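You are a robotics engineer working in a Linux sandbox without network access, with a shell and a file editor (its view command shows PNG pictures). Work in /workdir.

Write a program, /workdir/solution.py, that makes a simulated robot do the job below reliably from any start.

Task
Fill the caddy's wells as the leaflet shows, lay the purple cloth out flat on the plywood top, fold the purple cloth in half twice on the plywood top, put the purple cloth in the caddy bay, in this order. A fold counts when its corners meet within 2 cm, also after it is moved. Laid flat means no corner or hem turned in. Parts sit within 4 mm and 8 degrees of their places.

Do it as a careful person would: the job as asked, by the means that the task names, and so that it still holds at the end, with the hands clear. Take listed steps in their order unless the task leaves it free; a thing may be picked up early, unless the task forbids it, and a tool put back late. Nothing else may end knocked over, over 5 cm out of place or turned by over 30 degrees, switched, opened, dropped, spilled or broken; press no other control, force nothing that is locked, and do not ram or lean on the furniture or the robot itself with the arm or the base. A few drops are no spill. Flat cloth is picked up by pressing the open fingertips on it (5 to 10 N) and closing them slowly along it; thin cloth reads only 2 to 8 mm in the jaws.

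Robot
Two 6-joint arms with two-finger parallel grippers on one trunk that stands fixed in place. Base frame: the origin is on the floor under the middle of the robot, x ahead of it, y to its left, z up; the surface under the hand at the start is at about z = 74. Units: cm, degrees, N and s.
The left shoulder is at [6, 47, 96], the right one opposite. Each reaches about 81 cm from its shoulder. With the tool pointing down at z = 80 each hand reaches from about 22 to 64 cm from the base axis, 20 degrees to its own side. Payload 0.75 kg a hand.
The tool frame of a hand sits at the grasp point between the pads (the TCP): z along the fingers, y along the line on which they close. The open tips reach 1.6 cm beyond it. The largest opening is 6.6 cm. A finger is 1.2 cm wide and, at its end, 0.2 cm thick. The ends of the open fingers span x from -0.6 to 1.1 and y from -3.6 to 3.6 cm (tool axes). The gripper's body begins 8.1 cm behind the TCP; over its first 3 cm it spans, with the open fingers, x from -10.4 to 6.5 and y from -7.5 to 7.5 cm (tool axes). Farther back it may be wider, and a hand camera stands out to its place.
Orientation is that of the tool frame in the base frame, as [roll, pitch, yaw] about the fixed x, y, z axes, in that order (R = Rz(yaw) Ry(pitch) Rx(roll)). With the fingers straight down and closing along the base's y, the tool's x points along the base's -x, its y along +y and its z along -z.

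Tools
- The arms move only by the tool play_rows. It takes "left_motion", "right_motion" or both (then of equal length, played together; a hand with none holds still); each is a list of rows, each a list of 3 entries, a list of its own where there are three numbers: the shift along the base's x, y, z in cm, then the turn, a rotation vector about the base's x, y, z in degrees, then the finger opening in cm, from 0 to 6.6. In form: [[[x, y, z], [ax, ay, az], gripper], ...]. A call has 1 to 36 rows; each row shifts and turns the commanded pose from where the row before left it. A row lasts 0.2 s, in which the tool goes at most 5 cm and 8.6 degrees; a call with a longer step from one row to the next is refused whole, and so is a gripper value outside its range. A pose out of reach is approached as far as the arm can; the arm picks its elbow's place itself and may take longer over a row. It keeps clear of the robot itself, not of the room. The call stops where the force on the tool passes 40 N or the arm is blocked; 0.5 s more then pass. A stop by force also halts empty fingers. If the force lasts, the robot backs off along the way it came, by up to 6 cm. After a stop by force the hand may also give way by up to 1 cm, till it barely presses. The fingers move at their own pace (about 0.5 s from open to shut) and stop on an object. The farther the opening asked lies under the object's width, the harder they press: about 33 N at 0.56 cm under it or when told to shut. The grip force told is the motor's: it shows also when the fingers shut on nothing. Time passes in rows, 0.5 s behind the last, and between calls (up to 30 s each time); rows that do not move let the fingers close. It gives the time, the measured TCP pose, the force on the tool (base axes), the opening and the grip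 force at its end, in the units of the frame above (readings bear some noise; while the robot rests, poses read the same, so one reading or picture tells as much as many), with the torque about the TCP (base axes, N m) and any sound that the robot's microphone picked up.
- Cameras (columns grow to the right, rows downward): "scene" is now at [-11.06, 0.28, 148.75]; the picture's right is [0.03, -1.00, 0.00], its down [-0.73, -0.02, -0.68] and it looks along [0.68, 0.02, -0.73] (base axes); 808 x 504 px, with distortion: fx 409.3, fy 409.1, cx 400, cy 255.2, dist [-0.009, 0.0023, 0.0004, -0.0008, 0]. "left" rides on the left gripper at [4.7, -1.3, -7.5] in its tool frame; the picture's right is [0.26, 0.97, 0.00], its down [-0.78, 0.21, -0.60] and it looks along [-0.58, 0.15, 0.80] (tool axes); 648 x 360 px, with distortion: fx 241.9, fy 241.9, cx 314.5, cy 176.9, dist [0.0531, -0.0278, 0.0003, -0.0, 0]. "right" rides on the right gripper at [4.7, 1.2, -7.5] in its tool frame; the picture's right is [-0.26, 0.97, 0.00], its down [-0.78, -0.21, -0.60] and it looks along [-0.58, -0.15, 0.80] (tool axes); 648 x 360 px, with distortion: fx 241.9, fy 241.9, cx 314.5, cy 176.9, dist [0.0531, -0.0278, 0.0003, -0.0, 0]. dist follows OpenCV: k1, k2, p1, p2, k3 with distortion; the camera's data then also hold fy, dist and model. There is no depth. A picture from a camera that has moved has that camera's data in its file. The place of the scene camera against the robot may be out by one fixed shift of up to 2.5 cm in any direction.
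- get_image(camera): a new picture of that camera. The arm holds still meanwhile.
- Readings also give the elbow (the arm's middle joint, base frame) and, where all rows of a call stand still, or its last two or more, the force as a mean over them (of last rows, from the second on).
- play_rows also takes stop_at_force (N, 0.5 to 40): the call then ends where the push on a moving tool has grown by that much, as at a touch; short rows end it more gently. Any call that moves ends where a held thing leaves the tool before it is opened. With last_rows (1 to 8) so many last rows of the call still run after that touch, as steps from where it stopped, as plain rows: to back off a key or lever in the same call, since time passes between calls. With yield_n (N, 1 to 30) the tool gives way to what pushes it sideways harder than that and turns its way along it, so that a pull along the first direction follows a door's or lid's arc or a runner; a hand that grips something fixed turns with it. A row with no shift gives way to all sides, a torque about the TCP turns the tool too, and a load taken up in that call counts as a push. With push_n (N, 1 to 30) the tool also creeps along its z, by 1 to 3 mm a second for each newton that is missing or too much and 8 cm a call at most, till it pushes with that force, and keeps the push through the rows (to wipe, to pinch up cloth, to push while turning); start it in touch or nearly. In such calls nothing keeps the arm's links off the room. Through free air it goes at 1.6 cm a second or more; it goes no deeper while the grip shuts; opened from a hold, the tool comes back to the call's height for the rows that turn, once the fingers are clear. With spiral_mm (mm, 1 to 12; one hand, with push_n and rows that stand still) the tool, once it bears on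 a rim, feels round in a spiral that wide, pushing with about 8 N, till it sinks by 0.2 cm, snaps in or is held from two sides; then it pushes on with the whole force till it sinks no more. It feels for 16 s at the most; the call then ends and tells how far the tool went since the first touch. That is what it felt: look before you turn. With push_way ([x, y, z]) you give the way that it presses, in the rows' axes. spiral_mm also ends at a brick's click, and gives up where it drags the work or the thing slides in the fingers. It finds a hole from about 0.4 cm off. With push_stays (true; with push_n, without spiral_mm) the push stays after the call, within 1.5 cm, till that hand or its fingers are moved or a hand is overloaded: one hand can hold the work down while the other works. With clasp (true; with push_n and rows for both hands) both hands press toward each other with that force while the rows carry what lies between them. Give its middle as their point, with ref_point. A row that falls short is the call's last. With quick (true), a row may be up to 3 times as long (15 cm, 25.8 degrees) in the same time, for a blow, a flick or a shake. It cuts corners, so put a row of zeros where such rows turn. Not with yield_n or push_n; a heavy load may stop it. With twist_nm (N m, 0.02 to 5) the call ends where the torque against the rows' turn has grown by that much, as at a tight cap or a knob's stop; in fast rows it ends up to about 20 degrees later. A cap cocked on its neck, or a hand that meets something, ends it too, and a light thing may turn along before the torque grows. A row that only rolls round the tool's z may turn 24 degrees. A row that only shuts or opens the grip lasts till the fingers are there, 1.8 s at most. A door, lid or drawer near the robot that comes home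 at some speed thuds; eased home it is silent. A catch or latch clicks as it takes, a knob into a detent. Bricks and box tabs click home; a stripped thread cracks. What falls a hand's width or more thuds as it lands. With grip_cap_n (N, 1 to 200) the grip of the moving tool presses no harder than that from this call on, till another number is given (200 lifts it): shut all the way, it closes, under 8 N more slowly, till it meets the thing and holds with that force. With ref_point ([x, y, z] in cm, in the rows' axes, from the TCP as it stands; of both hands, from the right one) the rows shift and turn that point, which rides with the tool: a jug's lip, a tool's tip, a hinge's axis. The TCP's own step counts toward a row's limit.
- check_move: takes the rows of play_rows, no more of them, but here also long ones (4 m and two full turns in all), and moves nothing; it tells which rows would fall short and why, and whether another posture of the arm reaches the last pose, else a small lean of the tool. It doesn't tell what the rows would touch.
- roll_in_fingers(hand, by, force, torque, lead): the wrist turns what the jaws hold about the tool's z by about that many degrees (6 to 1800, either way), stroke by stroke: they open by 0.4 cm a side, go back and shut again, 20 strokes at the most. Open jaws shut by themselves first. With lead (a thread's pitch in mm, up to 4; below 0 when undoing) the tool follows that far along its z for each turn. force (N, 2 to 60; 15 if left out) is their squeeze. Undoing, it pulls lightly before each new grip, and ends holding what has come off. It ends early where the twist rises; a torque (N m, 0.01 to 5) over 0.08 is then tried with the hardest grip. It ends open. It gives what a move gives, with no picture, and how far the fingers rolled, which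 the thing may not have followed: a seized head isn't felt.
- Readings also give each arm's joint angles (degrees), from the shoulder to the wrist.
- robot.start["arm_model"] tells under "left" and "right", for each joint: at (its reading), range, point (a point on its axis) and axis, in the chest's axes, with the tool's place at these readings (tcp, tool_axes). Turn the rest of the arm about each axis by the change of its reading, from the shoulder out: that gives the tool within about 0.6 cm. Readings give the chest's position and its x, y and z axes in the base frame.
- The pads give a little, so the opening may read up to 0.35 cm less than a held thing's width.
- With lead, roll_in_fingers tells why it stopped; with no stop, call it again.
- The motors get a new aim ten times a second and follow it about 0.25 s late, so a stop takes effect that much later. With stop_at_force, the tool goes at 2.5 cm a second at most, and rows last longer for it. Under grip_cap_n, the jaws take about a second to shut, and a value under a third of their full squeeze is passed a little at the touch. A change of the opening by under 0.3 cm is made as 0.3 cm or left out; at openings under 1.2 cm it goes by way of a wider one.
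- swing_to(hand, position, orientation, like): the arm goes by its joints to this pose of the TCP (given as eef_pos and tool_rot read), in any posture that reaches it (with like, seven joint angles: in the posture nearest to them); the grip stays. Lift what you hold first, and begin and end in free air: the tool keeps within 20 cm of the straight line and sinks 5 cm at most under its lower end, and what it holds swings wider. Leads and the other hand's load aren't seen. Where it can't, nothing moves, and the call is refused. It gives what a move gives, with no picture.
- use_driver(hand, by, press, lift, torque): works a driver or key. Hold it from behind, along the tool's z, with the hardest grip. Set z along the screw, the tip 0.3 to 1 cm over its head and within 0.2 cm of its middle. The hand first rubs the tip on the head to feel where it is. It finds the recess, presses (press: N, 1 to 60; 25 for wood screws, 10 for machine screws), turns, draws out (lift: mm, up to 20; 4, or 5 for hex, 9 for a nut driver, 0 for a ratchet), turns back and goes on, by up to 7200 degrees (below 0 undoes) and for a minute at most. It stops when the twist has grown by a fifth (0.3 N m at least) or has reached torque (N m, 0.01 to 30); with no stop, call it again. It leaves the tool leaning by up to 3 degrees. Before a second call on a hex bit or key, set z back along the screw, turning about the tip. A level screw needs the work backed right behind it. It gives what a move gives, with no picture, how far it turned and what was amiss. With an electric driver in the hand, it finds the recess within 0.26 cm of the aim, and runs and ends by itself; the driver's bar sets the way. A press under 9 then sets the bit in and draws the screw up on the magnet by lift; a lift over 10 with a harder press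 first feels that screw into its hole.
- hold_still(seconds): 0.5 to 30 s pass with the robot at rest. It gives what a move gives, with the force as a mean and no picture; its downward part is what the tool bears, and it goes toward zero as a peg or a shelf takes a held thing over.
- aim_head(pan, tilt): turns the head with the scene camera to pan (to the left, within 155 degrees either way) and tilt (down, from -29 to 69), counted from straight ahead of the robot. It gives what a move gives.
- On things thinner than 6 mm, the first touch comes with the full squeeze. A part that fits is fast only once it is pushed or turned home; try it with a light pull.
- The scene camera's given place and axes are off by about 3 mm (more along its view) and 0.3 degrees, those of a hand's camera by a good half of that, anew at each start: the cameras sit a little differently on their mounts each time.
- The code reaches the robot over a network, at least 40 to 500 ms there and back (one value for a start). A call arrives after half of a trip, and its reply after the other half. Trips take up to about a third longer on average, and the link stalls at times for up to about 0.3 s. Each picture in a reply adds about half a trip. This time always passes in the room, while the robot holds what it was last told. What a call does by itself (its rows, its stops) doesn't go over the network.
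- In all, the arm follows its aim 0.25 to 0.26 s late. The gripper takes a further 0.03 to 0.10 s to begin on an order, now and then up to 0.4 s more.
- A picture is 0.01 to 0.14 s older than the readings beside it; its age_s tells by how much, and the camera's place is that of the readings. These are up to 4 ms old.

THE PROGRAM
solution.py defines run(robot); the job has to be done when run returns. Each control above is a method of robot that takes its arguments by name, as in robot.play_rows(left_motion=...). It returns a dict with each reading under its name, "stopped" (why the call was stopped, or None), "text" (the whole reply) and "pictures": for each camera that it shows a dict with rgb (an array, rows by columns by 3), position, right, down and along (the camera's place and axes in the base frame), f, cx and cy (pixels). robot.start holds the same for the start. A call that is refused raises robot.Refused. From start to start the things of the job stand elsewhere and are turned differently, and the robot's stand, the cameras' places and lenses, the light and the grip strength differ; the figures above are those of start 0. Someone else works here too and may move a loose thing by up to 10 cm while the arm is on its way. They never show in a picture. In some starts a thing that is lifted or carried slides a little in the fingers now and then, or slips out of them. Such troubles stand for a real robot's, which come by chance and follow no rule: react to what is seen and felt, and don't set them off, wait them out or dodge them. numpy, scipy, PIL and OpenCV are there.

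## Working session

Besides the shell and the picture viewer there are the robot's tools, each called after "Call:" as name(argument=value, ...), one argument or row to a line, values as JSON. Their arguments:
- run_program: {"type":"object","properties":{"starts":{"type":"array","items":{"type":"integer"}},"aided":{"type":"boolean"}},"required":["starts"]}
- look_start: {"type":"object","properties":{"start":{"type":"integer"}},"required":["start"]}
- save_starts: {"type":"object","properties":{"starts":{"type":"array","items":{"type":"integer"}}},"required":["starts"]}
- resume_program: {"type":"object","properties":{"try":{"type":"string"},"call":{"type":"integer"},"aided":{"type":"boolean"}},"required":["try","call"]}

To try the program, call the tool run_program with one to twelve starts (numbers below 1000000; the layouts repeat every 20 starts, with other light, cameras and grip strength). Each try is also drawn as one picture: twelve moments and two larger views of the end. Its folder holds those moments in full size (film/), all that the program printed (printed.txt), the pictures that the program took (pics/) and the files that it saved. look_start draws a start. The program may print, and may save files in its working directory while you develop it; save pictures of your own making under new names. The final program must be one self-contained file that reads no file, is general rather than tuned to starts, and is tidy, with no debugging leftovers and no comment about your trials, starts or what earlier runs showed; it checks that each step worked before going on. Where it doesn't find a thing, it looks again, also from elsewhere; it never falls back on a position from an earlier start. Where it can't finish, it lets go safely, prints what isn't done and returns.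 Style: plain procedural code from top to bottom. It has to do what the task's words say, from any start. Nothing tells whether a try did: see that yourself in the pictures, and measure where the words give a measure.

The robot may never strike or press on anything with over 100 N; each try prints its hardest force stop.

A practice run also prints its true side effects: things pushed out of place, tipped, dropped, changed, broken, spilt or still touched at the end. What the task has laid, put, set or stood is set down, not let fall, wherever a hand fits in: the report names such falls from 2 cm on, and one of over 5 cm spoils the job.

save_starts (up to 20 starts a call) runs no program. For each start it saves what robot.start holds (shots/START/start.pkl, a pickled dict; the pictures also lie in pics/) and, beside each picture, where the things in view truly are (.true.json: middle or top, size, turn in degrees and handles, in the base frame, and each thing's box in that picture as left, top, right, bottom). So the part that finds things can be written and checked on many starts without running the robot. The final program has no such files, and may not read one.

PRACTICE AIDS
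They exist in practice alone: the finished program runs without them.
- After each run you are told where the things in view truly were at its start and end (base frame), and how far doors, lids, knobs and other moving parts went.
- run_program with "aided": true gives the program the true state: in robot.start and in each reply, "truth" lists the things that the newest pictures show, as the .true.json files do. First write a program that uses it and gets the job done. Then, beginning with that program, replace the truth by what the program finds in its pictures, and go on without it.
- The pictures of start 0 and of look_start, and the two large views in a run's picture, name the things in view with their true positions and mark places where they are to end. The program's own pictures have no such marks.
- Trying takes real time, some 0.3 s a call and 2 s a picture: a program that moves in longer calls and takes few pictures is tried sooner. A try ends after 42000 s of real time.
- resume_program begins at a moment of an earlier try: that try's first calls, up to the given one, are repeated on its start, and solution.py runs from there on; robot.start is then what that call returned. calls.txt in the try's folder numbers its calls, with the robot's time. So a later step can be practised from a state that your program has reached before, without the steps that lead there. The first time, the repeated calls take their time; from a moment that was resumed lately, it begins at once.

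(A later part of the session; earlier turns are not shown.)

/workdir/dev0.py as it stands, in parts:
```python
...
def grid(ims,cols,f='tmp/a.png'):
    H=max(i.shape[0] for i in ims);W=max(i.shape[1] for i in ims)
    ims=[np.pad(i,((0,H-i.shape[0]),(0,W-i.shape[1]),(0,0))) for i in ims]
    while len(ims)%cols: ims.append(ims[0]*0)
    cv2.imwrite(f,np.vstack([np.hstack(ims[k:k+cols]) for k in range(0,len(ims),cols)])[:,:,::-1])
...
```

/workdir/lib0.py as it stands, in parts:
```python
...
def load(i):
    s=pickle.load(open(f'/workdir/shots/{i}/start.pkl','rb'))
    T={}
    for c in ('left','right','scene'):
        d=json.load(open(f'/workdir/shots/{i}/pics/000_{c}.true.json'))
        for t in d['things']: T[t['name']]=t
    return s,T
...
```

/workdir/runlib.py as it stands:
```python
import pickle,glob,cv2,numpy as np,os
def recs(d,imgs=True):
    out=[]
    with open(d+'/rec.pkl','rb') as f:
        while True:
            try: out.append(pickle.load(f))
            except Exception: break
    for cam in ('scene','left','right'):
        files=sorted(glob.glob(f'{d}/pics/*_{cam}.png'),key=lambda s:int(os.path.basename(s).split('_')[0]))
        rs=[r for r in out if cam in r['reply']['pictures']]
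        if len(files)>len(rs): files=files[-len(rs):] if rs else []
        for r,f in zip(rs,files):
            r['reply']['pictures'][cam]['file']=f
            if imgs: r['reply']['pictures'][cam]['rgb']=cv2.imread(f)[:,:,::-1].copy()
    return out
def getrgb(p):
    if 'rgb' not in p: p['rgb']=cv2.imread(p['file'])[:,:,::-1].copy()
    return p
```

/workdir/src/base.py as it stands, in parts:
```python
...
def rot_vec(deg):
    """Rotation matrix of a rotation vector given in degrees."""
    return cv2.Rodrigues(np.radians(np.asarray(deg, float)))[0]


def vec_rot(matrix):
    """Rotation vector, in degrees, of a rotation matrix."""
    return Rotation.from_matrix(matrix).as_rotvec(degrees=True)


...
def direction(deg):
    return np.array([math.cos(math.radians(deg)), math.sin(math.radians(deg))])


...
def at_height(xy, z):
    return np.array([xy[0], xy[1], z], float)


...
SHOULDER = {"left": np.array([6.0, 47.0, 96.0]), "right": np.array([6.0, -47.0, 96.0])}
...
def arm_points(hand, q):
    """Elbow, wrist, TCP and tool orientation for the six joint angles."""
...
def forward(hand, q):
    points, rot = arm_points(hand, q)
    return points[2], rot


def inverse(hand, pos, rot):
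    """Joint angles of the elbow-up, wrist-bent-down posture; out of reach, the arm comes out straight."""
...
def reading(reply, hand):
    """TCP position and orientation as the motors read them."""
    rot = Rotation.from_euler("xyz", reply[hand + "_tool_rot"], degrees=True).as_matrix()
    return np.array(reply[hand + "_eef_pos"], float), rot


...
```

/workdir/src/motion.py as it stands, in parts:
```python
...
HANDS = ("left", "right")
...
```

```bash
cd /workdir && cat > t21.py <<'E'
import re,sys
cols=[]
for s in sys.argv[1:]:
    L=[]
    for l in open(f'runs/022_start{s}/log.txt'):
        m=re.match(r'\[.*?\] (\w+) aim \[(.*?)\] err \[(.*?)\] rot \[(.*?)\] dq .* F \[(.*?)\]',l)
        if m:
            f=lambda g:[float(x) for x in m.group(g).split(',')]
            L.append((m.group(1)+' %4.1f %4.1f %4.1f'%tuple(f(2)),'%5.2f %5.2f %5.2f p%4.1f F%3.0f%3.0f'%(*f(3),f(4)[1],f(5)[0],f(5)[2])))
        else: print(l.strip())
    cols.append(L)
for r in zip(*cols): print('%22s'%r[0][0],' | '.join(x[1] for x in r))
E
python3 t21.py 1 8 15 2
```

```text
[1 4 10] pose 5 [37.48, 57.69, 33.54, -2.11, 48.81, 3.29]
[46 76 158] STOPPED ['right'] stopped in row 10 (right hand): the force on the tool changed by as much as was asked; the commanded pose now lies on the row's line, as far along as the tool got [(array([62.6, -4.2, 89. ]), array([-9.3, -6.5, -3.1]))]
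[1 4 9] pose 0 [38.11, 44.98, 53.96, -5.18, 51.43, 10.27]
[46 89 188] STOPPED ['right'] stopped in row 11 (right hand): the force on the tool changed by as much as was asked; the commanded pose now lies on the row's line, as far along as the tool got [(array([57.8, -8.2, 89.5]), array([-5.2, -3.5, -3. ]))]
[1 3 6] pose 3 [45.58, 42.75, 53.28, -5.82, 78.41, 46.48]
[1 3 10] pose 4 [36.87, 22.22, 88.28, 0.0, 69.51, 96.87]
   high -1.1 -0.0  5.7 -0.20  0.27 -0.61 p 0.4 F-26 -4 | -0.14 -0.15 -0.45 p 0.8 F-22 -4 | -0.12 -0.02 -0.41 p 0.3 F-22 -5 | -0.34 -0.04  0.18 p 1.9 F-13 -3
   down  0.0  0.0 -0.0 -0.23 -0.02 -0.35 p 0.2 F  3  4 | -0.05 -0.20  0.00 p 0.2 F  1  4 | -0.11  0.05 -0.08 p 0.2 F  4  4 | -0.09 -0.03  0.27 p 1.4 F  4  5
   hold  0.0  0.0 -0.0 -0.24 -0.02 -0.41 p 0.3 F  1  5 | -0.06 -0.19 -0.06 p 0.3 F  1  4 | -0.11  0.04 -0.13 p 0.2 F  3  3 | -0.12 -0.04  0.22 p 1.5 F  1  4
   hold  0.0  0.0 -0.0 -0.25 -0.02 -0.46 p 0.3 F  1  3 | -0.07 -0.16 -0.13 p 0.3 F -0  4 | -0.11  0.03 -0.16 p 0.3 F  3  3 | -0.14 -0.04  0.17 p 1.6 F  1  4
   hold  0.0  0.0 -0.0 -0.26 -0.04 -0.55 p 0.4 F -0  3 | -0.10 -0.15 -0.23 p 0.4 F -1  3 | -0.11  0.01 -0.24 p 0.3 F  1  2 | -0.19 -0.03  0.12 p 1.7 F  0  3
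    bob  0.0  0.0 -0.0 -0.09 -0.06 -0.36 p 0.3 F -7  3 | -0.10 -0.13 -0.24 p 0.4 F  3  4 | -0.07  0.01 -0.14 p 0.3 F  4  4 | -0.07 -0.11  0.25 p 1.4 F  3  4
    bob  0.0  0.0 -0.0 -0.08 -0.06 -0.58 p 0.4 F  6  4 | -0.09 -0.13 -0.25 p 0.4 F  3  4 |  0.01  0.02 -0.04 p 0.1 F  4  4 | -0.16 -0.12  0.32 p 1.3 F  2  4
    bob  0.0  0.0 -0.0 -0.22 -0.07 -0.97 p 0.8 F 11  2 | -0.10 -0.11 -0.28 p 0.5 F  4  4 | -0.09  0.03 -0.22 p 0.3 F  4  4 | -0.20 -0.12  0.43 p 1.3 F  3  5
    rad  0.1 -0.0 -0.0 -0.22 -0.06 -0.62 p 0.5 F-26 -1 | -0.30 -0.11 -0.51 p 0.6 F-19 -1 | -0.18  0.01 -0.30 p 0.4 F-19 -2 | -0.42 -0.11  0.13 p 1.6 F -7  2
    rad  0.1 -0.0 -0.0 -0.22 -0.05 -0.59 p 0.5 F-13  1 | -0.26 -0.11 -0.48 p 0.6 F-19 -1 | -0.26  0.02 -0.33 p 0.4 F-20 -2 | -0.43 -0.11 -0.08 p 1.7 F-14 -1
    rad  0.2 -0.0 -0.1 -0.21 -0.06 -0.66 p 0.5 F-26 -2 | -0.30 -0.14 -0.42 p 0.5 F-19 -2 | -0.22  0.01 -0.42 p 0.6 F-19 -2 | -0.43 -0.09 -0.02 p 1.7 F-13 -2
    rad  0.2 -0.0 -0.1 -0.22 -0.07 -0.89 p 0.7 F  9  3 | -0.23 -0.14 -0.50 p 0.6 F-20 -0 | -0.20  0.02 -0.39 p 0.4 F-20 -1 | -0.51 -0.09 -0.04 p 1.8 F-13 -2
    rad  0.2 -0.0 -0.1 -0.23 -0.07 -0.95 p 0.7 F  8  3 | -0.05 -0.14 -0.55 p 0.7 F  6  3 | -0.07  0.01 -0.50 p 0.6 F  9  3 | -0.29 -0.09 -0.04 p 1.8 F -1  1
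    rad  0.1 -0.0 -0.0 -0.22 -0.07 -1.00 p 0.7 F-15 -1 | -0.16 -0.11 -1.25 p 1.2 F 15  2 | -0.16  0.02 -1.22 p 1.2 F 17  2 | -0.24 -0.11 -0.21 p 2.0 F  9  2
    rad  0.1 -0.0 -0.0 -0.22 -0.07 -1.03 p 0.7 F-15 -1 | -0.21 -0.11 -1.75 p 1.7 F 20 -0 | -0.18  0.01 -1.63 p 1.7 F 23  0 | -0.24 -0.10 -0.46 p 2.2 F 11  0
    rad  0.0  0.0 -0.0 -0.35 -0.09 -2.10 p 1.7 F 24 -0 | -0.24 -0.12 -2.28 p 2.2 F 25 -2 | -0.21 -0.01 -1.73 p 1.8 F 25 -1 | -0.26 -0.09 -0.66 p 2.6 F 14 -1
    rad -0.2  0.0 -0.0 -0.37 -0.08 -2.85 p 2.3 F 34 -3 | -0.20 -0.11 -2.19 p 2.1 F 25 -3 | -0.21  0.00 -1.74 p 1.8 F 24 -1 | -0.24 -0.08 -0.77 p 2.7 F 16 -2
    rad -0.4  0.0  0.0 -0.33 -0.07 -2.74 p 2.2 F 33 -1 | -0.20 -0.10 -2.24 p 2.1 F 25 -3 | -0.26 -0.02 -1.74 p 1.8 F 21 -2 | -0.23 -0.11 -0.78 p 2.7 F 17 -1
    rad  0.0  0.0 -0.0 -0.28 -0.07 -0.95 p 0.7 F-22 -1 | -0.36 -0.11 -1.72 p 1.7 F -6 -4 | -0.35 -0.00 -1.06 p 1.1 F -9 -4 | -0.50 -0.08 -0.62 p 2.4 F -6 -3
    tan  0.0  0.2 -0.0 -0.18 -0.18 -0.67 p 0.5 F-26 -2 | -0.34 -0.31 -1.68 p 1.6 F -4 -4 | -0.26 -0.23 -0.86 p 1.0 F-12 -4 | -0.44 -0.25 -0.55 p 2.3 F -6 -4
    tan -0.0  0.4 -0.0 -0.17 -0.18 -0.70 p 0.5 F  4  3 | -0.37 -0.27 -1.64 p 1.6 F -4 -4 | -0.24 -0.25 -0.85 p 0.9 F -3 -1 | -0.41 -0.30 -0.51 p 2.3 F -1 -2
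    tan -0.0  0.6 -0.0 -0.16 -0.25 -0.66 p 0.5 F-14  1 | -0.33 -0.25 -1.53 p 1.5 F -2 -3 | -0.19 -0.19 -0.73 p 0.8 F-12 -3 | -0.41 -0.26 -0.51 p 2.3 F -3 -2
    tan -0.0  0.4 -0.0 -0.18 -0.05 -0.70 p 0.5 F-25 -0 | -0.33 -0.05 -1.50 p 1.5 F  5 -2 | -0.19  0.01 -0.73 p 0.8 F -7 -0 | -0.39 -0.05 -0.49 p 2.3 F -3 -3
    tan  0.0  0.2 -0.0 -0.15 -0.06 -0.69 p 0.5 F -5  2 | -0.31  0.12 -1.48 p 1.5 F -4 -2 | -0.18  0.11 -0.71 p 0.8 F -6 -1 | -0.38  0.13 -0.47 p 2.2 F -0 -2
    tan  0.0  0.0 -0.0 -0.19  0.01 -1.04 p 0.7 F 12  3 | -0.28  0.11 -1.44 p 1.4 F -5 -3 | -0.18  0.16 -0.70 p 0.8 F -5 -1 | -0.38  0.08 -0.43 p 2.2 F -5 -3
    tan -0.0 -0.2 -0.0 -0.20  0.00 -1.06 p 0.8 F  7  2 | -0.28  0.08 -1.40 p 1.4 F -6 -3 | -0.18  0.11 -0.70 p 0.8 F -4 -1 | -0.36  0.01 -0.40 p 2.2 F -5 -2
    tan  0.0 -0.4  0.0 -0.23  0.08 -1.11 p 0.8 F -4  1 | -0.30  0.09 -1.38 p 1.4 F  0 -0 | -0.17  0.01 -0.73 p 0.8 F -1  0 | -0.34  0.00 -0.40 p 2.2 F -5 -2
    tan  0.0  0.0 -0.0 -0.25 -0.16 -1.22 p 0.9 F -7 -1 | -0.29 -0.25 -1.34 p 1.4 F -1 -1 | -0.17 -0.12 -0.72 p 0.8 F  0  0 | -0.32 -0.19 -0.36 p 2.1 F-10 -4
   diag  0.0  0.0 -0.0 -0.13 -0.08 -0.67 p 0.5 F  6  4 | -0.12  0.05 -0.94 p 1.0 F 11  1 | -0.09  0.03 -0.47 p 0.6 F  9  3 | -0.17  0.01  0.10 p 1.6 F  6  3
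   diag  0.1 -0.0 -0.0 -0.24 -0.15 -0.64 p 0.6 F-14  2 | -0.12  0.04 -0.32 p 0.4 F  4  4 | -0.05  0.06  0.05 p-0.0 F  1  5 | -0.15  0.07  0.28 p 1.2 F  1  4
   diag -0.3  0.0 -0.0 -0.38  0.09 -2.81 p 2.2 F 21 -4 | -0.16  0.09 -1.16 p 1.2 F 14  1 | -0.31  0.07 -1.54 p 1.7 F 21 -2 | -0.26  0.03  0.17 p 1.3 F  2  4
   diag -0.0  0.3  0.0 -0.24 -0.15 -0.94 p 0.7 F 10  3 | -0.10  0.10 -0.35 p 0.5 F  5  4 | -0.03  0.12 -0.33 p 0.3 F  6  4 | -0.09  0.06  0.37 p 1.2 F  2  4
   diag  0.0 -0.3 -0.0 -0.22 -0.14 -0.83 p 0.6 F  7  3 | -0.07  0.03 -0.28 p 0.4 F  4  3 | -0.08  0.06 -0.53 p 0.6 F  9  2 | -0.15  0.10  0.24 p 1.3 F  2  4
   diag  0.0  0.0 -0.0 -0.04 -0.04 -0.21 p 0.1 F -1  5 | -0.04  0.01 -0.33 p 0.4 F  4  4 | -0.08  0.06 -0.51 p 0.5 F  6  4 | -0.15  0.03  0.17 p 1.2 F  2  4
 dither  0.0  0.0 -0.0 -0.20  0.06 -1.38 p 1.0 F 15  1 | -0.26 -0.00 -1.43 p 1.4 F 16 -0 | -0.14  0.10 -0.96 p 1.0 F 11  1 | -0.06  0.09 -0.26 p 1.8 F  7  2
 dither  0.1  0.3 -0.0 -0.19  0.11 -0.69 p 0.5 F  6  3 | -0.16  0.01 -1.42 p 1.3 F  8 -0 | -0.08  0.11 -0.60 p 0.6 F  9  4 | -0.23 -0.13 -0.60 p 2.2 F  7 -1
 dither  0.0  0.0 -0.0 -0.13  0.08 -1.11 p 0.7 F 11  2 | -0.19  0.02 -1.31 p 1.3 F 12  1 | -0.13  0.07 -0.80 p 0.8 F  6 -0 | -0.20  0.09 -0.59 p 2.3 F  4 -3
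     up -0.2 -0.0  1.9 -0.32  0.03 -1.04 p 1.0 F -9  0 | -0.19  0.02 -1.67 p 1.7 F 19  0 | -0.09  0.03 -1.06 p 1.1 F 16  2 | -0.14  0.10 -0.03 p 1.8 F  7  3
   slow -0.1 -0.0  1.5 -0.31  0.04 -0.81 p 0.9 F-23 -0 | -0.13  0.05 -1.30 p 1.3 F 15  1 | -0.15  0.05 -1.04 p 1.1 F 16  2 | -0.11  0.09  0.16 p 1.5 F  5  4
   slow -0.0 -0.0  1.0 -0.30  0.04 -0.64 p 0.7 F-16  2 | -0.00  0.03 -0.84 p 0.9 F 11  2 | -0.16  0.04 -0.99 p 1.1 F 12  2 | -0.18  0.08  0.34 p 1.4 F  3  4
   slow -0.0  0.0  0.5 -0.13  0.06 -0.21 p 0.2 F -0  5 | -0.10  0.04 -0.78 p 0.9 F 11  2 | -0.13  0.05 -0.78 p 1.0 F 13  2 | -0.15  0.09  0.37 p 1.2 F  2  4
   slow  0.0  0.0 -0.0 -0.27  0.06 -0.92 p 0.7 F  9  2 | -0.08  0.02 -0.54 p 0.7 F  3  2 | -0.13  0.05 -0.74 p 0.8 F 10  2 | -0.21  0.08  0.38 p 1.2 F  2  4
   slow  0.0  0.0 -0.5 -0.18  0.04 -0.54 p 0.4 F  2  4 | -0.12  0.02 -0.40 p 0.6 F  5  4 | -0.10  0.07 -0.51 p 0.6 F 10  4 | -0.14  0.07  0.35 p 1.3 F  3  5
   slow -0.0  0.0 -1.0 -0.23  0.03 -0.51 p 0.4 F  6  3 | -0.02  0.02 -0.03 p 0.2 F  1  4 | -0.14  0.09 -0.42 p 0.5 F  5  2 | -0.12  0.08  0.36 p 1.3 F  1  4
     up -0.2 -0.0  1.9 -0.20  0.03 -0.78 p 0.6 F -1  3 | -0.10  0.01 -1.55 p 1.5 F 18  1 | -0.14  0.04 -1.14 p 1.2 F 16  2 | -0.18  0.08 -0.15 p 1.7 F  6  3
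  guard -0.5  0.1 -2.0  0.00  0.00  0.00 p 0.0 F-11 -3 |  0.00  0.00  0.00 p 0.0 F -6 -3 | -0.15  0.09 -0.09 p 0.3 F  4  4 | -0.12  0.05  0.33 p 1.3 F  2  5
     up -0.2 -0.0  1.9  0.25 -0.05  1.56 p-0.4 F  1  5 |  0.10  0.24 -0.52 p 1.2 F 22  0 | -0.11  0.05 -1.03 p 1.1 F 17  2 | -0.20  0.06 -0.13 p 1.9 F  8  4
  yield -0.0  0.0 -2.0  0.10 -0.06  0.47 p 0.2 F  7  2 |  0.17  0.17  1.23 p-0.4 F  2  5 | -0.19  0.07 -0.14 p 0.3 F  7  3 | -0.25  0.05  0.37 p 1.3 F  2  4
     up -0.2 -0.0  1.9  0.21 -0.07  0.60 p 0.0 F 11  3 |  0.12  0.19 -0.43 p 1.1 F 22  1 | -0.23  0.02 -1.23 p 1.4 F 19  2 | -0.25  0.05  0.16 p 1.6 F  6  4
   push -0.2 -0.0 -0.1  0.15 -0.06  0.00 p 0.7 F 22  1 |  0.10  0.17  0.00 p 0.5 F 13  2 | -0.19  0.04  0.00 p 0.9 F 13  2 | -0.29  0.05  0.00 p 1.2 F  2  5
     up -0.2 -0.0  1.9  0.18 -0.05  0.96 p-0.1 F  9  3 |  0.12  0.17 -0.57 p 1.0 F 20  1 | -0.10  0.01 -0.17 p 1.1 F 16  2 | -0.24  0.05 -0.39 p 1.7 F  6  2
     up -0.2 -0.0  1.9  0.26 -0.07  1.70 p-0.7 F  0  4 |  0.08  0.16 -0.57 p 1.0 F 21  2 | -0.10  0.01 -0.17 p 1.1 F 15  2 | -0.39  0.06 -0.52 p 1.9 F  8  2
```

```bash
cd /workdir && cat > t22.py <<'E'
# dataset of commanded joint paths and readings, until the command gets unknown
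from dev0 import *
import glob
def seq(run,hand):
    R=recs(run,False);pos,rot=reading(R[0]['reply'],hand);out=[];t=0;q0=inverse(hand,pos,rot)
    for k,r in enumerate(R[1:],1):
        rp=r['reply']
        if hand+'_eef_pos' not in rp: continue
        rows=r['args'].get(hand+'_motion',[]) if r['name']=='play_rows' else []
        if rows and (rp['stopped'] or 'out of reach' in rp['text'] or any(x in r['args'] for x in('push_n','yield_n'))): break
        qs=[]
        for a,b,g in rows:
            pos=pos+a;rot=rot_vec(b)@rot;qs.append(inverse(hand,pos,rot))
        p,ro=reading(rp,hand)
        if p[2]<77.5 or (rows and rows[-1][2]==0 and p[2]<84): break
        out.append(dict(k=k,qs=np.array(qs).reshape(-1,6),dt=rp['t']-t,q=inverse(hand,p,ro),cmd=inverse(hand,pos,rot),p=p-pos));t=rp['t']
    return dict(run=run,hand=hand,q0=q0,calls=out)
D=[]
for run in sorted(glob.glob('runs/0*')):
    if not os.path.exists(run+'/rec.pkl'): continue
    for h in HANDS:
        try: s=seq(run,h)
        except Exception as e: continue
        n=sum(len(c['qs'])>0 for c in s['calls'])
        if n>=6: D.append(s)
print(len(D),sum(len(c['qs'])>0 for s in D for c in s['calls']),[(s['run'][5:],s['hand'][0],len(s['calls'])) for s in D])
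pickle.dump(D,open('tmp/arm.pkl','wb'))
E
python3 t22.py; python3 -c "import matplotlib; print(matplotlib.__version__)"; python3 -c "import numba"; which gcc cc
```

```text
85 1299 [('004_start0', 'l', 48), ('004_start0', 'r', 48), ('004_start13', 'l', 48), ('004_start13', 'r', 48), ('004_start2', 'l', 48), ('004_start2', 'r', 48), ('004_start6', 'l', 48), ('004_start6', 'r', 48), ('004_start7', 'l', 48), ('004_start7', 'r', 48), ('005_start0', 'r', 69), ('005_start7', 'r', 69), ('006_start0', 'l', 12), ('006_start1', 'l', 12), ('006_start10', 'l', 12), ('006_start2', 'l', 9), ('006_start3', 'l', 12), ('006_start4', 'l', 12), ('006_start6', 'l', 12), ('006_start8', 'l', 12), ('007_start0', 'l', 19), ('007_start0', 'r', 42), ('007_start1', 'l', 19), ('007_start1', 'r', 39), ('007_start2', 'l', 19), ('007_start2', 'r', 39), ('007_start3', 'l', 19), ('007_start3', 'r', 42), ('007_start6', 'l', 19), ('007_start6', 'r', 42), ('007_start8', 'l', 19), ('007_start8', 'r', 42), ('008_start0', 'l', 10), ('008_start1', 'l', 10), ('008_start10', 'l', 10), ('008_start11', 'l', 10), ('008_start2', 'l', 10), ('008_start3', 'l', 10), ('008_start4', 'l', 10), ('008_start5', 'l', 10), ('008_start6', 'l', 10), ('008_start7', 'l', 10), ('008_start8', 'l', 10), ('008_start9', 'l', 10), ('009_start0', 'l', 10), ('009_start1', 'l', 10), ('009_start2', 'l', 10), ('009_start3', 'l', 10), ('009_start4', 'l', 10), ('009_start5', 'l', 10), ('009_start6', 'l', 10), ('009_start7', 'l', 10), ('009_start8', 'l', 10), ('009_start9', 'l', 10), ('010_start0', 'l', 10), ('010_start1', 'l', 10), ('010_start10', 'l', 10), ('010_start11', 'l', 10), ('010_start2', 'l', 10), ('010_start3', 'l', 10), ('010_start4', 'l', 10), ('010_start5', 'l', 10), ('010_start6', 'l', 10), ('010_start7', 'l', 10), ('010_start8',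 'l', 10), ('010_start9', 'l', 10), ('012_start1', 'r', 14), ('021_start1', 'r', 15), ('021_start10', 'r', 14), ('021_start12', 'r', 13), ('021_start13', 'r', 14), ('021_start14', 'r', 13), ('021_start15', 'r', 13), ('021_start16', 'r', 14), ('021_start17', 'r', 14), ('021_start19', 'r', 18), ('021_start3', 'r', 19), ('021_start6', 'r', 14), ('021_start8', 'r', 13), ('022_start0', 'r', 47), ('022_start1', 'r', 45), ('022_start15', 'r', 47), ('022_start2', 'r', 47), ('022_start3', 'r', 47), ('022_start8', 'r', 45)]Traceback (most recent call last):
  File "<string>", line 1, in <module>
    import matplotlib; print(matplotlib.__version__)
    ^^^^^^^^^^^^^^^^^
ModuleNotFoundError: No module named 'matplotlib'
Traceback (most recent call last):
  File "<string>", line 1, in <module>
    import numba
ModuleNotFoundError: No module named 'numba'
which: no gcc in (/usr/local/sbin:/usr/local/bin:/usr/sbin:/usr/bin:/sbin:/bin)
which: no cc in (/usr/local/sbin:/usr/local/bin:/usr/sbin:/usr/bin:/sbin:/bin)
```

```bash
cd /workdir && cat > t23.py <<'E'
from dev0 import *
D=pickle.load(open('tmp/arm.pkl','rb'))
rows=[]
for s in D:
    hist=[s['q0']]
    for c in s['calls']:
        if not len(c['qs']): continue
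        hist+=list(c['qs']);H=np.array(hist)
        run=[]
        for j in range(6):   # travel since last reversal (>0.3 deg)
            x=H[::-1,j]-H[-1,j];k=np.flatnonzero(np.abs(x)>0.3)
            if not len(k): run.append(0);continue
            sg=np.sign(x[k[0]]);y=x*sg;m=np.maximum.accumulate(y);b=np.flatnonzero(m-y>0.3)
            run.append(-sg*m[b[0] if len(b) else -1])
        (e,w,t),_=arm_points('right',c['cmd']);u=at_height(direction(c['cmd'][0]),0);S=SHOULDER['right']
        mv=np.any(np.abs(np.diff(H[-len(c['qs'])-1:],axis=0))>1e-6,1);rest=len(mv)-1-np.flatnonzero(mv)[-1] if mv.any() else 9
        sp=H[-1-rest]-H[-2-rest] if rest<9 else np.zeros(6)
        rows.append(np.r_[c['q']-c['cmd'],run,(e-S)@u,(w-e)@u,(t-w)@u,rest,sp,int(s['run'][5:8])])
A=np.array(rows)
for j in range(6):
  for sg in (1,-1):
    m=(A[:,6+j]*sg>4)&(A[:,15]>=1)
    X=np.c_[np.ones(m.sum()),A[m,12:15]/30];y=A[m,j]
    b=np.linalg.lstsq(X,y,rcond=None)[0]
    print('joint',j,'dir',sg,m.sum(),'mean %.2f sd %.2f'%(y.mean(),y.std()),'fit',b,'res %.2f'%(y-X@b).std())
im=np.full((600,1500,3),255,np.uint8)
for j,(x0,tq) in zip((1,2,4),((0,A[:,12]+.6*A[:,13]+.3*A[:,14]),(500,A[:,13]+.5*A[:,14]),(1000,A[:,14]+20))):
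    cv2.line(im,(x0,300),(x0+500,300),(0,0,0))
    for yy in (-2,-1,1,2): cv2.line(im,(x0,300-yy*100),(x0+500,300-yy*100),(220,220,220))
    for a,t in zip(A,tq):
        if abs(a[6+j])>3 and a[15]>=1: cv2.circle(im,(int(x0+20+t*8),int(300-a[j]*100)),2,(255,0,0) if a[6+j]>0 else (0,0,255),-1)
grid([im],1)
E
python3 t23.py
```

```text
joint 0 dir 1 561 mean -0.09 sd 0.34 fit [-1.16  0.17  1.14 -0.65] res 0.31
joint 0 dir -1 293 mean -0.25 sd 0.38 fit [ 0.64 -0.12 -0.86 -0.03] res 0.37
joint 1 dir 1 512 mean -0.32 sd 0.72 fit [-1.93  0.43  1.5  -0.79] res 0.69
joint 1 dir -1 235 mean 0.92 sd 0.71 fit [-2.15  1.36  3.01 -0.65] res 0.47
joint 2 dir 1 363 mean -0.49 sd 1.00 fit [ 1.    0.02 -1.97  1.64] res 0.95
joint 2 dir -1 453 mean 0.67 sd 1.33 fit [ 3.93  0.33 -3.89  2.28] res 1.29
joint 3 dir 1 373 mean 0.35 sd 1.00 fit [-1.01 -0.23  1.72 -0.69] res 0.99
joint 3 dir -1 354 mean 0.61 sd 1.66 fit [ 3.75 -1.1  -3.78  6.22] res 1.13
joint 4 dir 1 358 mean 0.17 sd 1.26 fit [-1.27 -0.36  1.96 -1.77] res 1.23
joint 4 dir -1 408 mean 0.78 sd 1.06 fit [ 0.82 -0.06  0.24 -1.26] res 1.04
joint 5 dir 1 409 mean -0.76 sd 1.58 fit [-4.61  0.95  4.53 -5.98] res 1.11
joint 5 dir -1 402 mean -0.18 sd 0.97 fit [ 0.43  0.27 -0.81  0.05] res 0.96
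```

View /workdir/tmp/a.png

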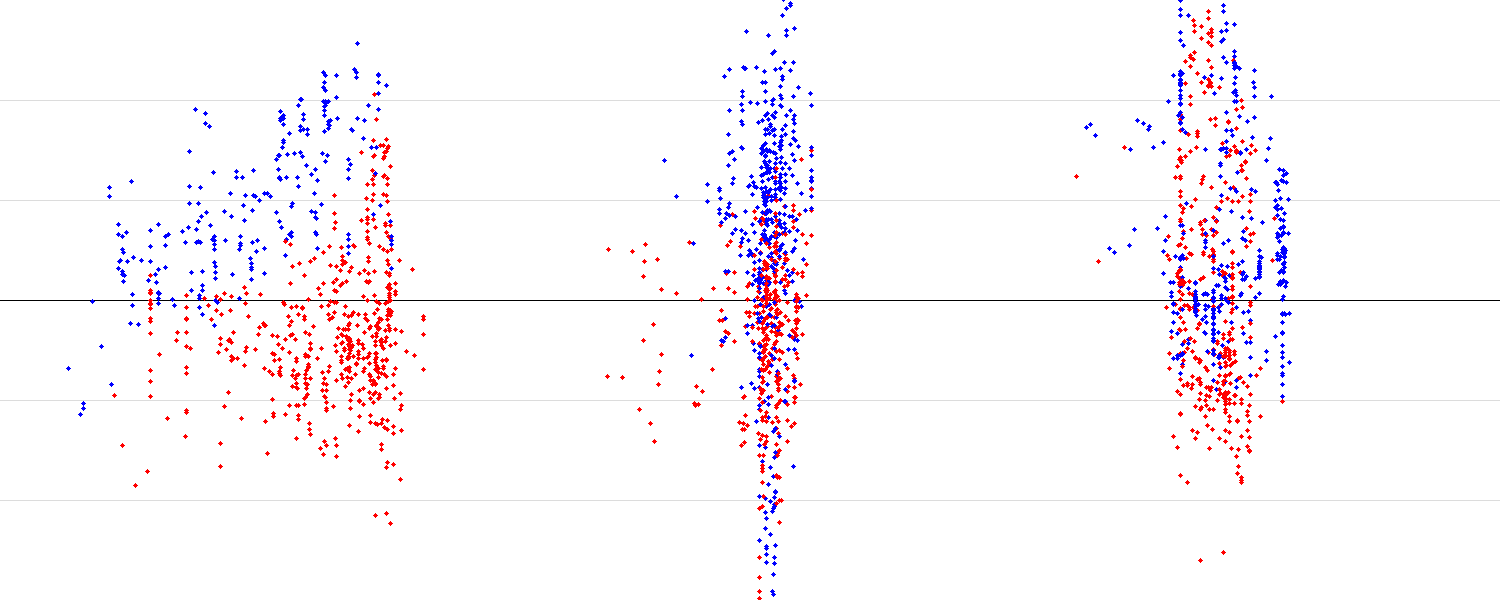

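```bash
cd /workdir && cat > t24.py <<'E'
from dev0 import *
def jac(q):
    p,r=forward('right',q);J=np.zeros((6,6))
    for j in range(6):
        d=np.zeros(6);d[j]=1e-3;p2,r2=forward('right',q+d)
        J[:3,j]=(p2-p)/100/np.radians(1e-3);J[3:,j]=vec_rot(r2@r.T)/1e-3
    return J
for s in (8,15,2):
    R=recs('runs/022_start%d'%s,False);pos,rot=reading(R[0]['reply'],'right');A=[]
    print('start',s,R[0]['reply']['right_tool_rot'],R[0]['reply']['right_eef_pos'])
    for k,r in enumerate(R[1:46],1):
        rp=r['reply']
        for a,b,g in r['args'].get('right_motion',[]): pos=pos+a;rot=rot_vec(b)@rot
        p,ro=reading(rp,'right');q=inverse('right',p,ro);c=inverse('right',pos,rot)
        tau=jac(q).T@np.r_[rp.get('right_mean force',rp['right_contact_force']),rp['right_ft_torque']]
        A.append(np.r_[q-c,tau])
        if s==8: print(k,'%.0f'%r['t'],'cmd',c[[1,2,4]],'e',(q-c),'tau',tau)
    A=np.array(A)
    for j in range(6):
        b=np.polyfit(A[:,6+j],A[:,j],1);print(j,'deg/Nm %.2f off %.2f res %.2f sd %.2f'%(*b,(A[:,j]-np.polyval(b,A[:,6+j])).std(),A[:,j].std()),'tau range',A[:,6+j].min().round(2),A[:,6+j].max().round(2))
E
python3 t24.py
```

```text
start 8 [178.8, -1.2, 179.8] [31.22, -73.06, 105.73]
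1 4 cmd [43.8  44.62 61.9 ] e [ 0.11  0.35 -0.02 -0.84  0.5   0.5 ] tau [-0.05  1.72  4.07  0.04  3.22 -0.02]
2 6 cmd [44.98 53.96 51.43] e [ 0.09  0.05 -0.11 -1.1   0.33  0.84] tau [-0.31 -2.56 -1.64 -0.07 -0.31  0.02]
3 8 cmd [44.98 53.96 51.43] e [ 0.1   0.12 -0.18 -1.07  0.42  0.83] tau [-0.24 -2.39 -1.41 -0.04 -0.18  0.03]
4 10 cmd [44.98 53.96 51.43] e [ 0.11  0.12 -0.03 -1.03  0.27  0.75] tau [-0.17 -2.2  -1.21 -0.01 -0.11  0.05]
5 14 cmd [44.98 53.96 51.43] e [ 0.12  0.15  0.06 -1.03  0.24  0.76] tau [-0.21 -1.77 -0.75 -0.03  0.13  0.02]
6 16 cmd [44.98 53.96 51.43] e [ 0.14  0.17  0.05 -1.04  0.24  0.79] tau [-0.4  -1.98 -1.89 -0.11 -0.72  0.03]
7 18 cmd [44.98 53.96 51.43] e [ 0.14  0.19  0.02 -1.04  0.24  0.78] tau [-0.18 -1.99 -1.88 -0.05 -0.75  0.03]
8 21 cmd [44.98 53.96 51.43] e [ 0.15  0.26 -0.07 -1.02  0.37  0.78] tau [-0.1  -2.32 -2.12 -0.03 -0.81  0.03]
9 22 cmd [45.53 52.93 51.9 ] e [ 0.17 -0.11  1.03 -1.12 -0.25  0.83] tau [0.03 1.3  4.34 0.16 3.16 0.  ]
10 23 cmd [46.09 51.88 52.39] e [ 0.19 -0.01  0.79 -1.18 -0.09  0.95] tau [-0.5   1.28  4.16  0.03  3.09  0.03]
11 25 cmd [46.67 50.8  52.88] e [ 0.17 -0.26  1.17 -1.19 -0.33  0.94] tau [-0.2   2.    4.69  0.12  3.28  0.02]
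12 26 cmd [47.26 49.69 53.4 ] e [ 0.18  0.06  0.69 -1.21 -0.06  1.02] tau [-0.08  0.9   4.01  0.08  3.16 -0.01]
13 27 cmd [46.67 50.8  52.88] e [ 0.17  0.69 -0.42 -1.15  0.52  0.94] tau [ 0.04 -2.18 -2.31 -0.09 -1.08 -0.04]
14 29 cmd [46.09 51.88 52.39] e [ 0.2   1.09  0.01 -1.19  0.19  0.97] tau [ 0.5  -1.73 -3.62 -0.02 -2.44 -0.04]
15 30 cmd [45.53 52.93 51.9 ] e [ 0.16  1.57 -0.07 -1.03  0.27  0.79] tau [ 0.73 -0.79 -4.21  0.07 -3.32  0.01]
16 31 cmd [44.98 53.96 51.43] e [ 0.15  2.12 -0.24 -1.    0.38  0.7 ] tau [-0.09 -0.36 -4.85 -0.14 -3.98 -0.02]
17 32 cmd [44.44 54.96 50.97] e [ 0.16  2.12 -0.35 -1.03  0.41  0.72] tau [-0.14  0.58 -4.29 -0.07 -3.8   0.06]
18 34 cmd [43.91 55.94 50.52] e [ 0.17  2.14 -0.29 -1.05  0.32  0.77] tau [ 1.13  0.52 -4.34  0.22 -3.79  0.01]
19 35 cmd [44.98 53.96 51.43] e [ 0.17  1.15  0.67 -1.06 -0.04  0.85] tau [0.28 2.97 2.86 0.23 1.21 0.02]
20 36 cmd [44.99 53.94 51.46] e [-0.04  1.08  0.75 -0.96 -0.17  0.61] tau [-0.17  2.53  2.18  0.16  0.81  0.06]
21 38 cmd [45.   53.91 51.49] e [ 0.01  1.    0.82 -1.04 -0.15  0.8 ] tau [-0.63  2.66  2.23  0.03  0.82  0.03]
22 39 cmd [45.02 53.88 51.52] e [ 0.04  0.98  0.68 -1.06 -0.07  0.82] tau [-0.56  2.05  1.57  0.06  0.52  0.08]
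23 40 cmd [45.   53.91 51.49] e [ 0.25  0.98  0.62 -1.19  0.    1.07] tau [ 0.23  0.72 -0.49  0.02 -0.67 -0.01]
24 41 cmd [44.99 53.94 51.46] e [ 0.41  1.02  0.5  -1.22  0.08  1.14] tau [ 0.1   1.53  1.65  0.02  0.77 -0.03]
25 42 cmd [44.98 53.96 51.43] e [ 0.4   1.01  0.49 -1.25  0.01  1.15] tau [-0.54  2.27  2.14 -0.16  0.9  -0.04]
26 44 cmd [44.97 53.98 51.4 ] e [ 0.36  0.98  0.45 -1.16  0.05  0.96] tau [0.02 2.07 2.35 0.06 1.16 0.  ]
27 45 cmd [44.96 54.   51.37] e [ 0.38  0.92  0.53 -1.25  0.04  1.12] tau [-0.11  0.2   0.12 -0.12  0.04 -0.03]
28 46 cmd [44.98 53.96 51.43] e [ 0.05  0.93  0.44 -1.09  0.1   0.82] tau [-0.47  0.67  0.45  0.01  0.07  0.06]
29 49 cmd [44.98 53.96 51.43] e [ 0.32  0.88 -0.12 -1.11  0.31  0.94] tau [ 0.09 -1.33 -2.94 -0.06 -1.92  0.02]
30 52 cmd [45.81 52.41 52.14] e [ 0.3   0.14  0.26 -1.08  0.06  0.86] tau [ 0.38 -2.12 -1.99 -0.01 -0.79  0.01]
31 54 cmd [44.17 55.46 50.74] e [ 0.39  1.06 -0.08 -1.26  0.32  1.12] tau [ 0.43 -1.18 -3.26  0.01 -2.24 -0.01]
32 57 cmd [45.   53.92 51.47] e [ 0.38  0.3  -0.02 -1.16  0.3   1.06] tau [ 0.26 -2.27 -2.11 -0.06 -0.84 -0.03]
33 60 cmd [44.96 53.99 51.39] e [ 0.32  0.28 -0.07 -1.22  0.27  0.96] tau [ 0.03 -2.25 -2.14 -0.1  -0.88 -0.01]
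34 62 cmd [44.98 53.96 51.43] e [ 0.27  0.35 -0.11 -1.05  0.22  0.82] tau [ 0.13 -2.45 -2.21 -0.08 -0.88 -0.  ]
35 66 cmd [44.98 53.96 51.43] e [ 0.29  1.04  0.41 -1.18  0.04  1.  ] tau [ 0.21 -0.55 -2.85 -0.02 -2.12  0.02]
36 69 cmd [45.83 52.37 52.19] e [ 0.29  1.25  0.02 -1.17  0.13  0.98] tau [ 0.3   0.17 -1.03  0.04 -0.96  0.01]
37 73 cmd [44.98 53.96 51.43] e [ 0.31  1.11  0.07 -1.19  0.21  1.  ] tau [ 0.34 -0.43 -2.21  0.04 -1.61  0.04]
38 76 cmd [44.26 51.44 54.65] e [ 0.29  1.45  0.01 -1.07  0.32  0.71] tau [ 0.18 -0.91 -4.13  0.02 -3.28  0.08]
39 77 cmd [44.41 52.12 53.82] e [ 0.3   1.18 -0.07 -1.03  0.26  0.68] tau [ 0.43 -1.29 -3.38  0.08 -2.4   0.01]
40 78 cmd [44.58 52.76 53.01] e [ 0.28  1.05 -0.59 -1.01  0.5   0.7 ] tau [ 0.1  -1.67 -2.87 -0.01 -1.79  0.01]
41 79 cmd [44.77 53.38 52.21] e [ 0.29  0.77 -0.19 -1.03  0.38  0.75] tau [ 0.4  -1.55 -2.83  0.08 -1.77  0.01]
42 80 cmd [44.98 53.96 51.43] e [ 0.31  0.58 -0.23 -1.14  0.43  0.91] tau [ 0.32 -1.42 -1.36  0.07 -0.53  0.02]
43 82 cmd [45.2  54.51 50.65] e [ 0.25  0.31  0.03 -0.95  0.31  0.67] tau [-0.04 -2.56 -2.44 -0.04 -1.01  0.05]
44 83 cmd [45.44 55.04 49.89] e [ 0.28  0.13 -0.21 -1.11  0.35  0.87] tau [ 0.1  -2.43 -1.61 -0.   -0.36  0.02]
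45 86 cmd [44.26 51.44 54.65] e [ 0.26  1.47 -0.2  -0.96  0.29  0.61] tau [ 0.48 -1.16 -3.98  0.07 -3.06 -0.01]
0 deg/Nm 0.13 off 0.21 res 0.10 sd 0.11 tau range -0.63 1.13
1 deg/Nm 0.10 off 0.80 res 0.58 sd 0.60 tau range -2.56 2.97
2 deg/Nm 0.12 off 0.27 res 0.23 sd 0.41 tau range -4.85 4.69
3 deg/Nm 0.16 off -1.10 res 0.09 sd 0.09 tau range -0.16 0.23
4 deg/Nm -0.07 off 0.15 res 0.16 sd 0.21 tau range -3.98 3.28
5 deg/Nm -2.43 off 0.89 res 0.13 sd 0.15 tau range -0.04 0.08
start 15 [-179.8, -0.7, -179.9] [40.57, -42.42, 106.47]
0 deg/Nm 0.09 off 0.21 res 0.08 sd 0.08 tau range -0.9 0.55
1 deg/Nm -0.06 off 0.50 res 0.50 sd 0.51 tau range -2.31 2.59
2 deg/Nm 0.08 off 0.44 res 0.19 sd 0.31 tau range -5.42 4.98
3 deg/Nm -0.01 off -0.56 res 0.05 sd 0.05 tau range -0.33 0.24
4 deg/Nm -0.05 off -0.12 res 0.12 sd 0.16 tau range -4.66 3.8
5 deg/Nm 2.57 off 0.18 res 0.10 sd 0.12 tau range -0.05 0.05
start 2 [179.0, -1.2, 179.9] [33.6, -70.52, 103.15]
0 deg/Nm 0.28 off 0.29 res 0.12 sd 0.12 tau range -0.35 0.48
1 deg/Nm 0.17 off 0.84 res 0.39 sd 0.45 tau range -2.21 1.98
2 deg/Nm 0.11 off -0.97 res 0.21 sd 0.32 tau range -4.55 4.15
3 deg/Nm 0.19 off -0.80 res 0.04 sd 0.05 tau range -0.22 0.19
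4 deg/Nm -0.05 off 2.06 res 0.18 sd 0.19 tau range -3.03 2.51
5 deg/Nm 2.49 off 0.40 res 0.09 sd 0.12 tau range -0.07 0.05
```

```bash
cd /workdir && cat > t25.py <<'E'
from dev0 import *
D=pickle.load(open('tmp/arm.pkl','rb'))
def loads(q):
    e=np.sin(np.radians(q[...,1]+11.31));f=np.cos(np.radians(q[...,1]+q[...,2]-90))
    dip=np.radians(q[...,1]+q[...,2]-90);b=np.radians(q[...,4]);h=np.cos(dip)*np.cos(b)-np.sin(dip)*np.sin(b)*np.cos(np.radians(q[...,3]))
    L=np.zeros(q.shape);L[...,1]=(2.04*e+1.2*f+.23*h)/3;L[...,2]=(1.2*f+.23*h)/1.3;L[...,4]=h
    return L
def jac(q):
    p,r=forward('right',q);J=np.zeros((6,6))
    for j in range(6):
        d=np.zeros(6);d[j]=1e-3;p2,r2=forward('right',q+d);J[:3,j]=(p2-p)/1e-3;J[3:,j]=vec_rot(r2@r.T)/1e-3
    return J
S=[]
for s in D:
    if s['run'][5:8] in ('006','008','009','010') : continue
    Q=[s['q0']];idx=[];E=[];Js=[];W=[];T=[0.2]
    for c in s['calls']:
        Q+=list(c['qs']);T+=[.2]*len(c['qs']);Q.append(c['cmd']);T.append(max(0,c['dt']-.2*len(c['qs'])))
        if len(c['qs']):
            still=len(c['qs'])>1 and np.abs(c['qs'][-1]-c['qs'][-2]).max()<1e-6
            idx.append(len(Q)-1);E.append(c['q']-c['cmd']);Js.append(jac(c['cmd']));W.append((1. if still else .4)*(c['cmd'][2]>36))
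    S.append(dict(run=s['run'],Q=np.array(Q),L=loads(np.array(Q)),idx=idx,E=np.array(E),J=np.array(Js),W=np.array(W),T=np.array(T)))
N=max(len(s['Q']) for s in S)
Q=np.array([np.pad(s['Q'],((0,N-len(s['Q'])),(0,0)),'edge') for s in S]);L=loads(Q);T=np.array([np.pad(s['T'],(0,N-len(s['T']))) for s in S])
sc=np.array([1,1,1,.35,.35,.35])
def res(x,full=False):
    c=x[:6]*L;w=np.abs(x[6:12]+x[12:18]*np.abs(L));q=Q[:,0].copy();out=np.zeros_like(Q)
    for i in range(N):
        m=Q[:,i]+c[:,i];q=np.clip(q,m-w[:,i],m+w[:,i]);q=q+(m-q)*(1-np.exp(-T[:,i,None]*x[18]));out[:,i]=q-Q[:,i]
    R=[]
    for k,s in enumerate(S):
        r=np.einsum('nij,nj->ni',s['J'],s['E']-out[k,s['idx']]);r-=np.average(r,0,s['W']+1e-6);R.append(r*s['W'][:,None])
    if full: return R
    return np.r_[(np.vstack(R)*sc).ravel(),.02*x]
x0=np.r_[0,1,.5,0,0,0, .2,.3,.3,.2,.25,.2, 0,.9,.3,0,0,0, .02]
z=np.r_[np.zeros(6),np.full(6,1e-3),np.zeros(7)]
print('none',np.vstack(res(z,True)).std(0),'guess',np.vstack(res(x0,True)).std(0))
f=least_squares(res,x0,loss='soft_l1',f_scale=.15,max_nfev=25,diff_step=1e-2);x=f.x
print('centre',x[:6],'\nw0',x[6:12],'\nw1',x[12:18],'creep',x[18].round(3));R=res(x,True);print(np.vstack(R).std(0))
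R0=res(z,True)
for s,r,r0 in zip(S,R,R0):
    if s['run'][5:8] in('022','005','021','004'): print(s['run'],r0.std(0),r.std(0))
E
time python3 t25.py
```

```text
none [0.15 0.14 0.41 0.51 0.48 0.2 ] guess [0.12 0.12 0.22 0.32 0.39 0.2 ]
centre [0.   1.41 0.5  0.   0.04 0.  ] 
w0 [0.06 0.14 0.31 0.1  0.18 0.18] 
w1 [-0.    0.79  0.05 -0.   -0.08 -0.  ] creep 0.017
[0.1  0.09 0.13 0.26 0.33 0.17]
runs/004_start0 [0.13 0.2  0.6  0.76 0.7  0.28] [0.15 0.13 0.08 0.22 0.37 0.2 ]
runs/004_start0 [0.21 0.14 0.54 0.74 0.65 0.25] [0.12 0.11 0.11 0.38 0.51 0.19]
runs/004_start13 [0.18 0.13 0.72 0.7  0.83 0.26] [0.15 0.09 0.14 0.28 0.48 0.24]
runs/004_start13 [0.17 0.16 0.43 0.52 0.54 0.22] [0.1  0.12 0.14 0.24 0.31 0.18]
runs/004_start2 [0.14 0.17 0.47 0.67 0.59 0.26] [0.11 0.1  0.14 0.21 0.42 0.2 ]
runs/004_start2 [0.17 0.23 0.41 0.69 0.29 0.27] [0.12 0.17 0.11 0.33 0.18 0.21]
runs/004_start6 [0.13 0.23 0.82 0.79 0.61 0.29] [0.13 0.16 0.14 0.13 0.42 0.25]
runs/004_start6 [0.23 0.23 0.39 0.52 0.52 0.21] [0.14 0.16 0.12 0.32 0.29 0.17]
runs/004_start7 [0.18 0.14 0.49 0.71 0.7  0.28] [0.14 0.08 0.08 0.28 0.49 0.23]
runs/004_start7 [0.12 0.18 0.36 0.63 0.71 0.25] [0.09 0.12 0.09 0.38 0.5  0.19]
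runs/005_start0 [0.09 0.1  0.26 0.24 0.22 0.12] [0.06 0.06 0.09 0.15 0.16 0.1 ]
runs/005_start7 [0.09 0.08 0.21 0.2  0.22 0.14] [0.06 0.06 0.06 0.12 0.2  0.14]
runs/021_start1 [0.21 0.19 0.42 0.87 0.73 0.3 ] [0.1  0.1  0.09 0.5  0.53 0.28]
runs/021_start10 [0.18 0.15 0.39 0.47 0.59 0.2 ] [0.05 0.09 0.08 0.2  0.45 0.22]
runs/021_start12 [0.19 0.13 0.36 0.72 0.5  0.14] [0.08 0.07 0.04 0.3  0.44 0.16]
runs/021_start13 [0.24 0.1  0.23 0.56 0.33 0.14] [0.08 0.08 0.07 0.21 0.34 0.16]
runs/021_start14 [0.2  0.16 0.4  0.97 0.31 0.33] [0.13 0.11 0.09 0.57 0.35 0.26]
runs/021_start15 [0.17 0.15 0.29 0.6  0.59 0.18] [0.05 0.03 0.05 0.33 0.4  0.21]
runs/021_start16 [0.16 0.17 0.33 0.47 0.53 0.28] [0.1  0.09 0.1  0.24 0.61 0.29]
runs/021_start17 [0.21 0.13 0.31 0.69 0.85 0.41] [0.09 0.05 0.04 0.38 0.57 0.37]
runs/021_start19 [0.18 0.11 0.45 0.88 0.32 0.26] [0.09 0.11 0.08 0.5  0.31 0.22]
runs/021_start3 [0.34 0.16 0.3  0.46 0.72 0.21] [0.15 0.08 0.07 0.25 0.57 0.23]
runs/021_start6 [0.32 0.13 0.31 0.49 0.47 0.14] [0.18 0.1  0.13 0.26 0.4  0.15]
runs/021_start8 [0.17 0.13 0.41 1.   0.22 0.31] [0.06 0.1  0.08 0.54 0.26 0.27]
runs/022_start0 [0.07 0.1  0.47 0.22 0.39 0.09] [0.06 0.07 0.32 0.17 0.25 0.05]
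runs/022_start1 [0.01 0.01 0.01 0.01 0.   0.03] [0.01 0.   0.05 0.03 0.02 0.02]
runs/022_start15 [0.06 0.09 0.46 0.33 0.32 0.09] [0.06 0.05 0.14 0.12 0.11 0.09]
runs/022_start2 [0.08 0.14 0.38 0.28 0.37 0.03] [0.07 0.07 0.11 0.09 0.1  0.1 ]
runs/022_start3 [0.11 0.08 0.42 0.2  0.38 0.05] [0.08 0.06 0.2  0.11 0.18 0.08]
runs/022_start8 [0.08 0.12 0.64 0.34 0.44 0.09] [0.05 0.07 0.22 0.11 0.15 0.09]
real	0m4.390s
user	0m5.329s
sys	0m0.148s
```

```bash
cd /workdir && cat >> t25.py <<'E'
print()
def per(k,p):
    y=x.copy();y[13]=p[0];y[8]=p[1];y[14]=0;y[6]=p[2];y[10]=p[3];y[16]=0;y[1]=p[4]
    return np.r_[(res(y,True)[k]*sc).ravel(),.1*(p-[.8,.4,.15,.2,1.2])]
for k,s in enumerate(S):
    if s['run'][5:8] in('022','005') or k<4 or (s['run'][5:8]=='021' and k%3==0):
        f=least_squares(lambda p:per(k,p),[.8,.4,.15,.2,1.2],max_nfev=12,diff_step=2e-2);print(s['run'],f.x,'%.3f'%f.fun.std())
E
time python3 t25.py | tail -18
```

```text
runs/022_start8 [0.08 0.12 0.64 0.34 0.44 0.09] [0.05 0.07 0.22 0.11 0.15 0.09]

runs/004_start0 [0.77 0.39 0.   0.18 1.49] 0.102
runs/004_start0 [0.83 0.47 0.01 0.22 1.43] 0.117
runs/004_start13 [ 0.76  0.26 -0.    0.05  1.27] 0.118
runs/004_start13 [0.9  0.49 0.06 0.28 1.56] 0.100
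runs/005_start0 [1.39 0.41 0.1  0.12 2.32] 0.054
runs/005_start7 [0.91 0.39 0.11 0.18 1.64] 0.055
runs/021_start12 [0.8  0.39 0.06 0.11 1.5 ] 0.086
runs/021_start15 [0.84 0.33 0.14 0.   1.47] 0.073
runs/021_start19 [0.82 0.4  0.03 0.13 1.54] 0.107
runs/021_start8 [0.89 0.2  0.01 0.03 1.68] 0.095
runs/022_start0 [ 0.58 -0.13  0.11  0.   -1.27] 0.100
runs/022_start1 [0.36 0.47 0.08 0.17 1.27] 0.021
runs/022_start15 [ 0.77  0.17  0.07 -0.    1.04] 0.059
runs/022_start2 [0.8  0.31 0.14 0.14 1.09] 0.059
runs/022_start3 [0.79 0.33 0.13 0.13 0.66] 0.093
runs/022_start8 [0.87 0.49 0.13 0.25 0.7 ] 0.087
real	0m8.864s
user	0m9.760s
sys	0m0.145s
```

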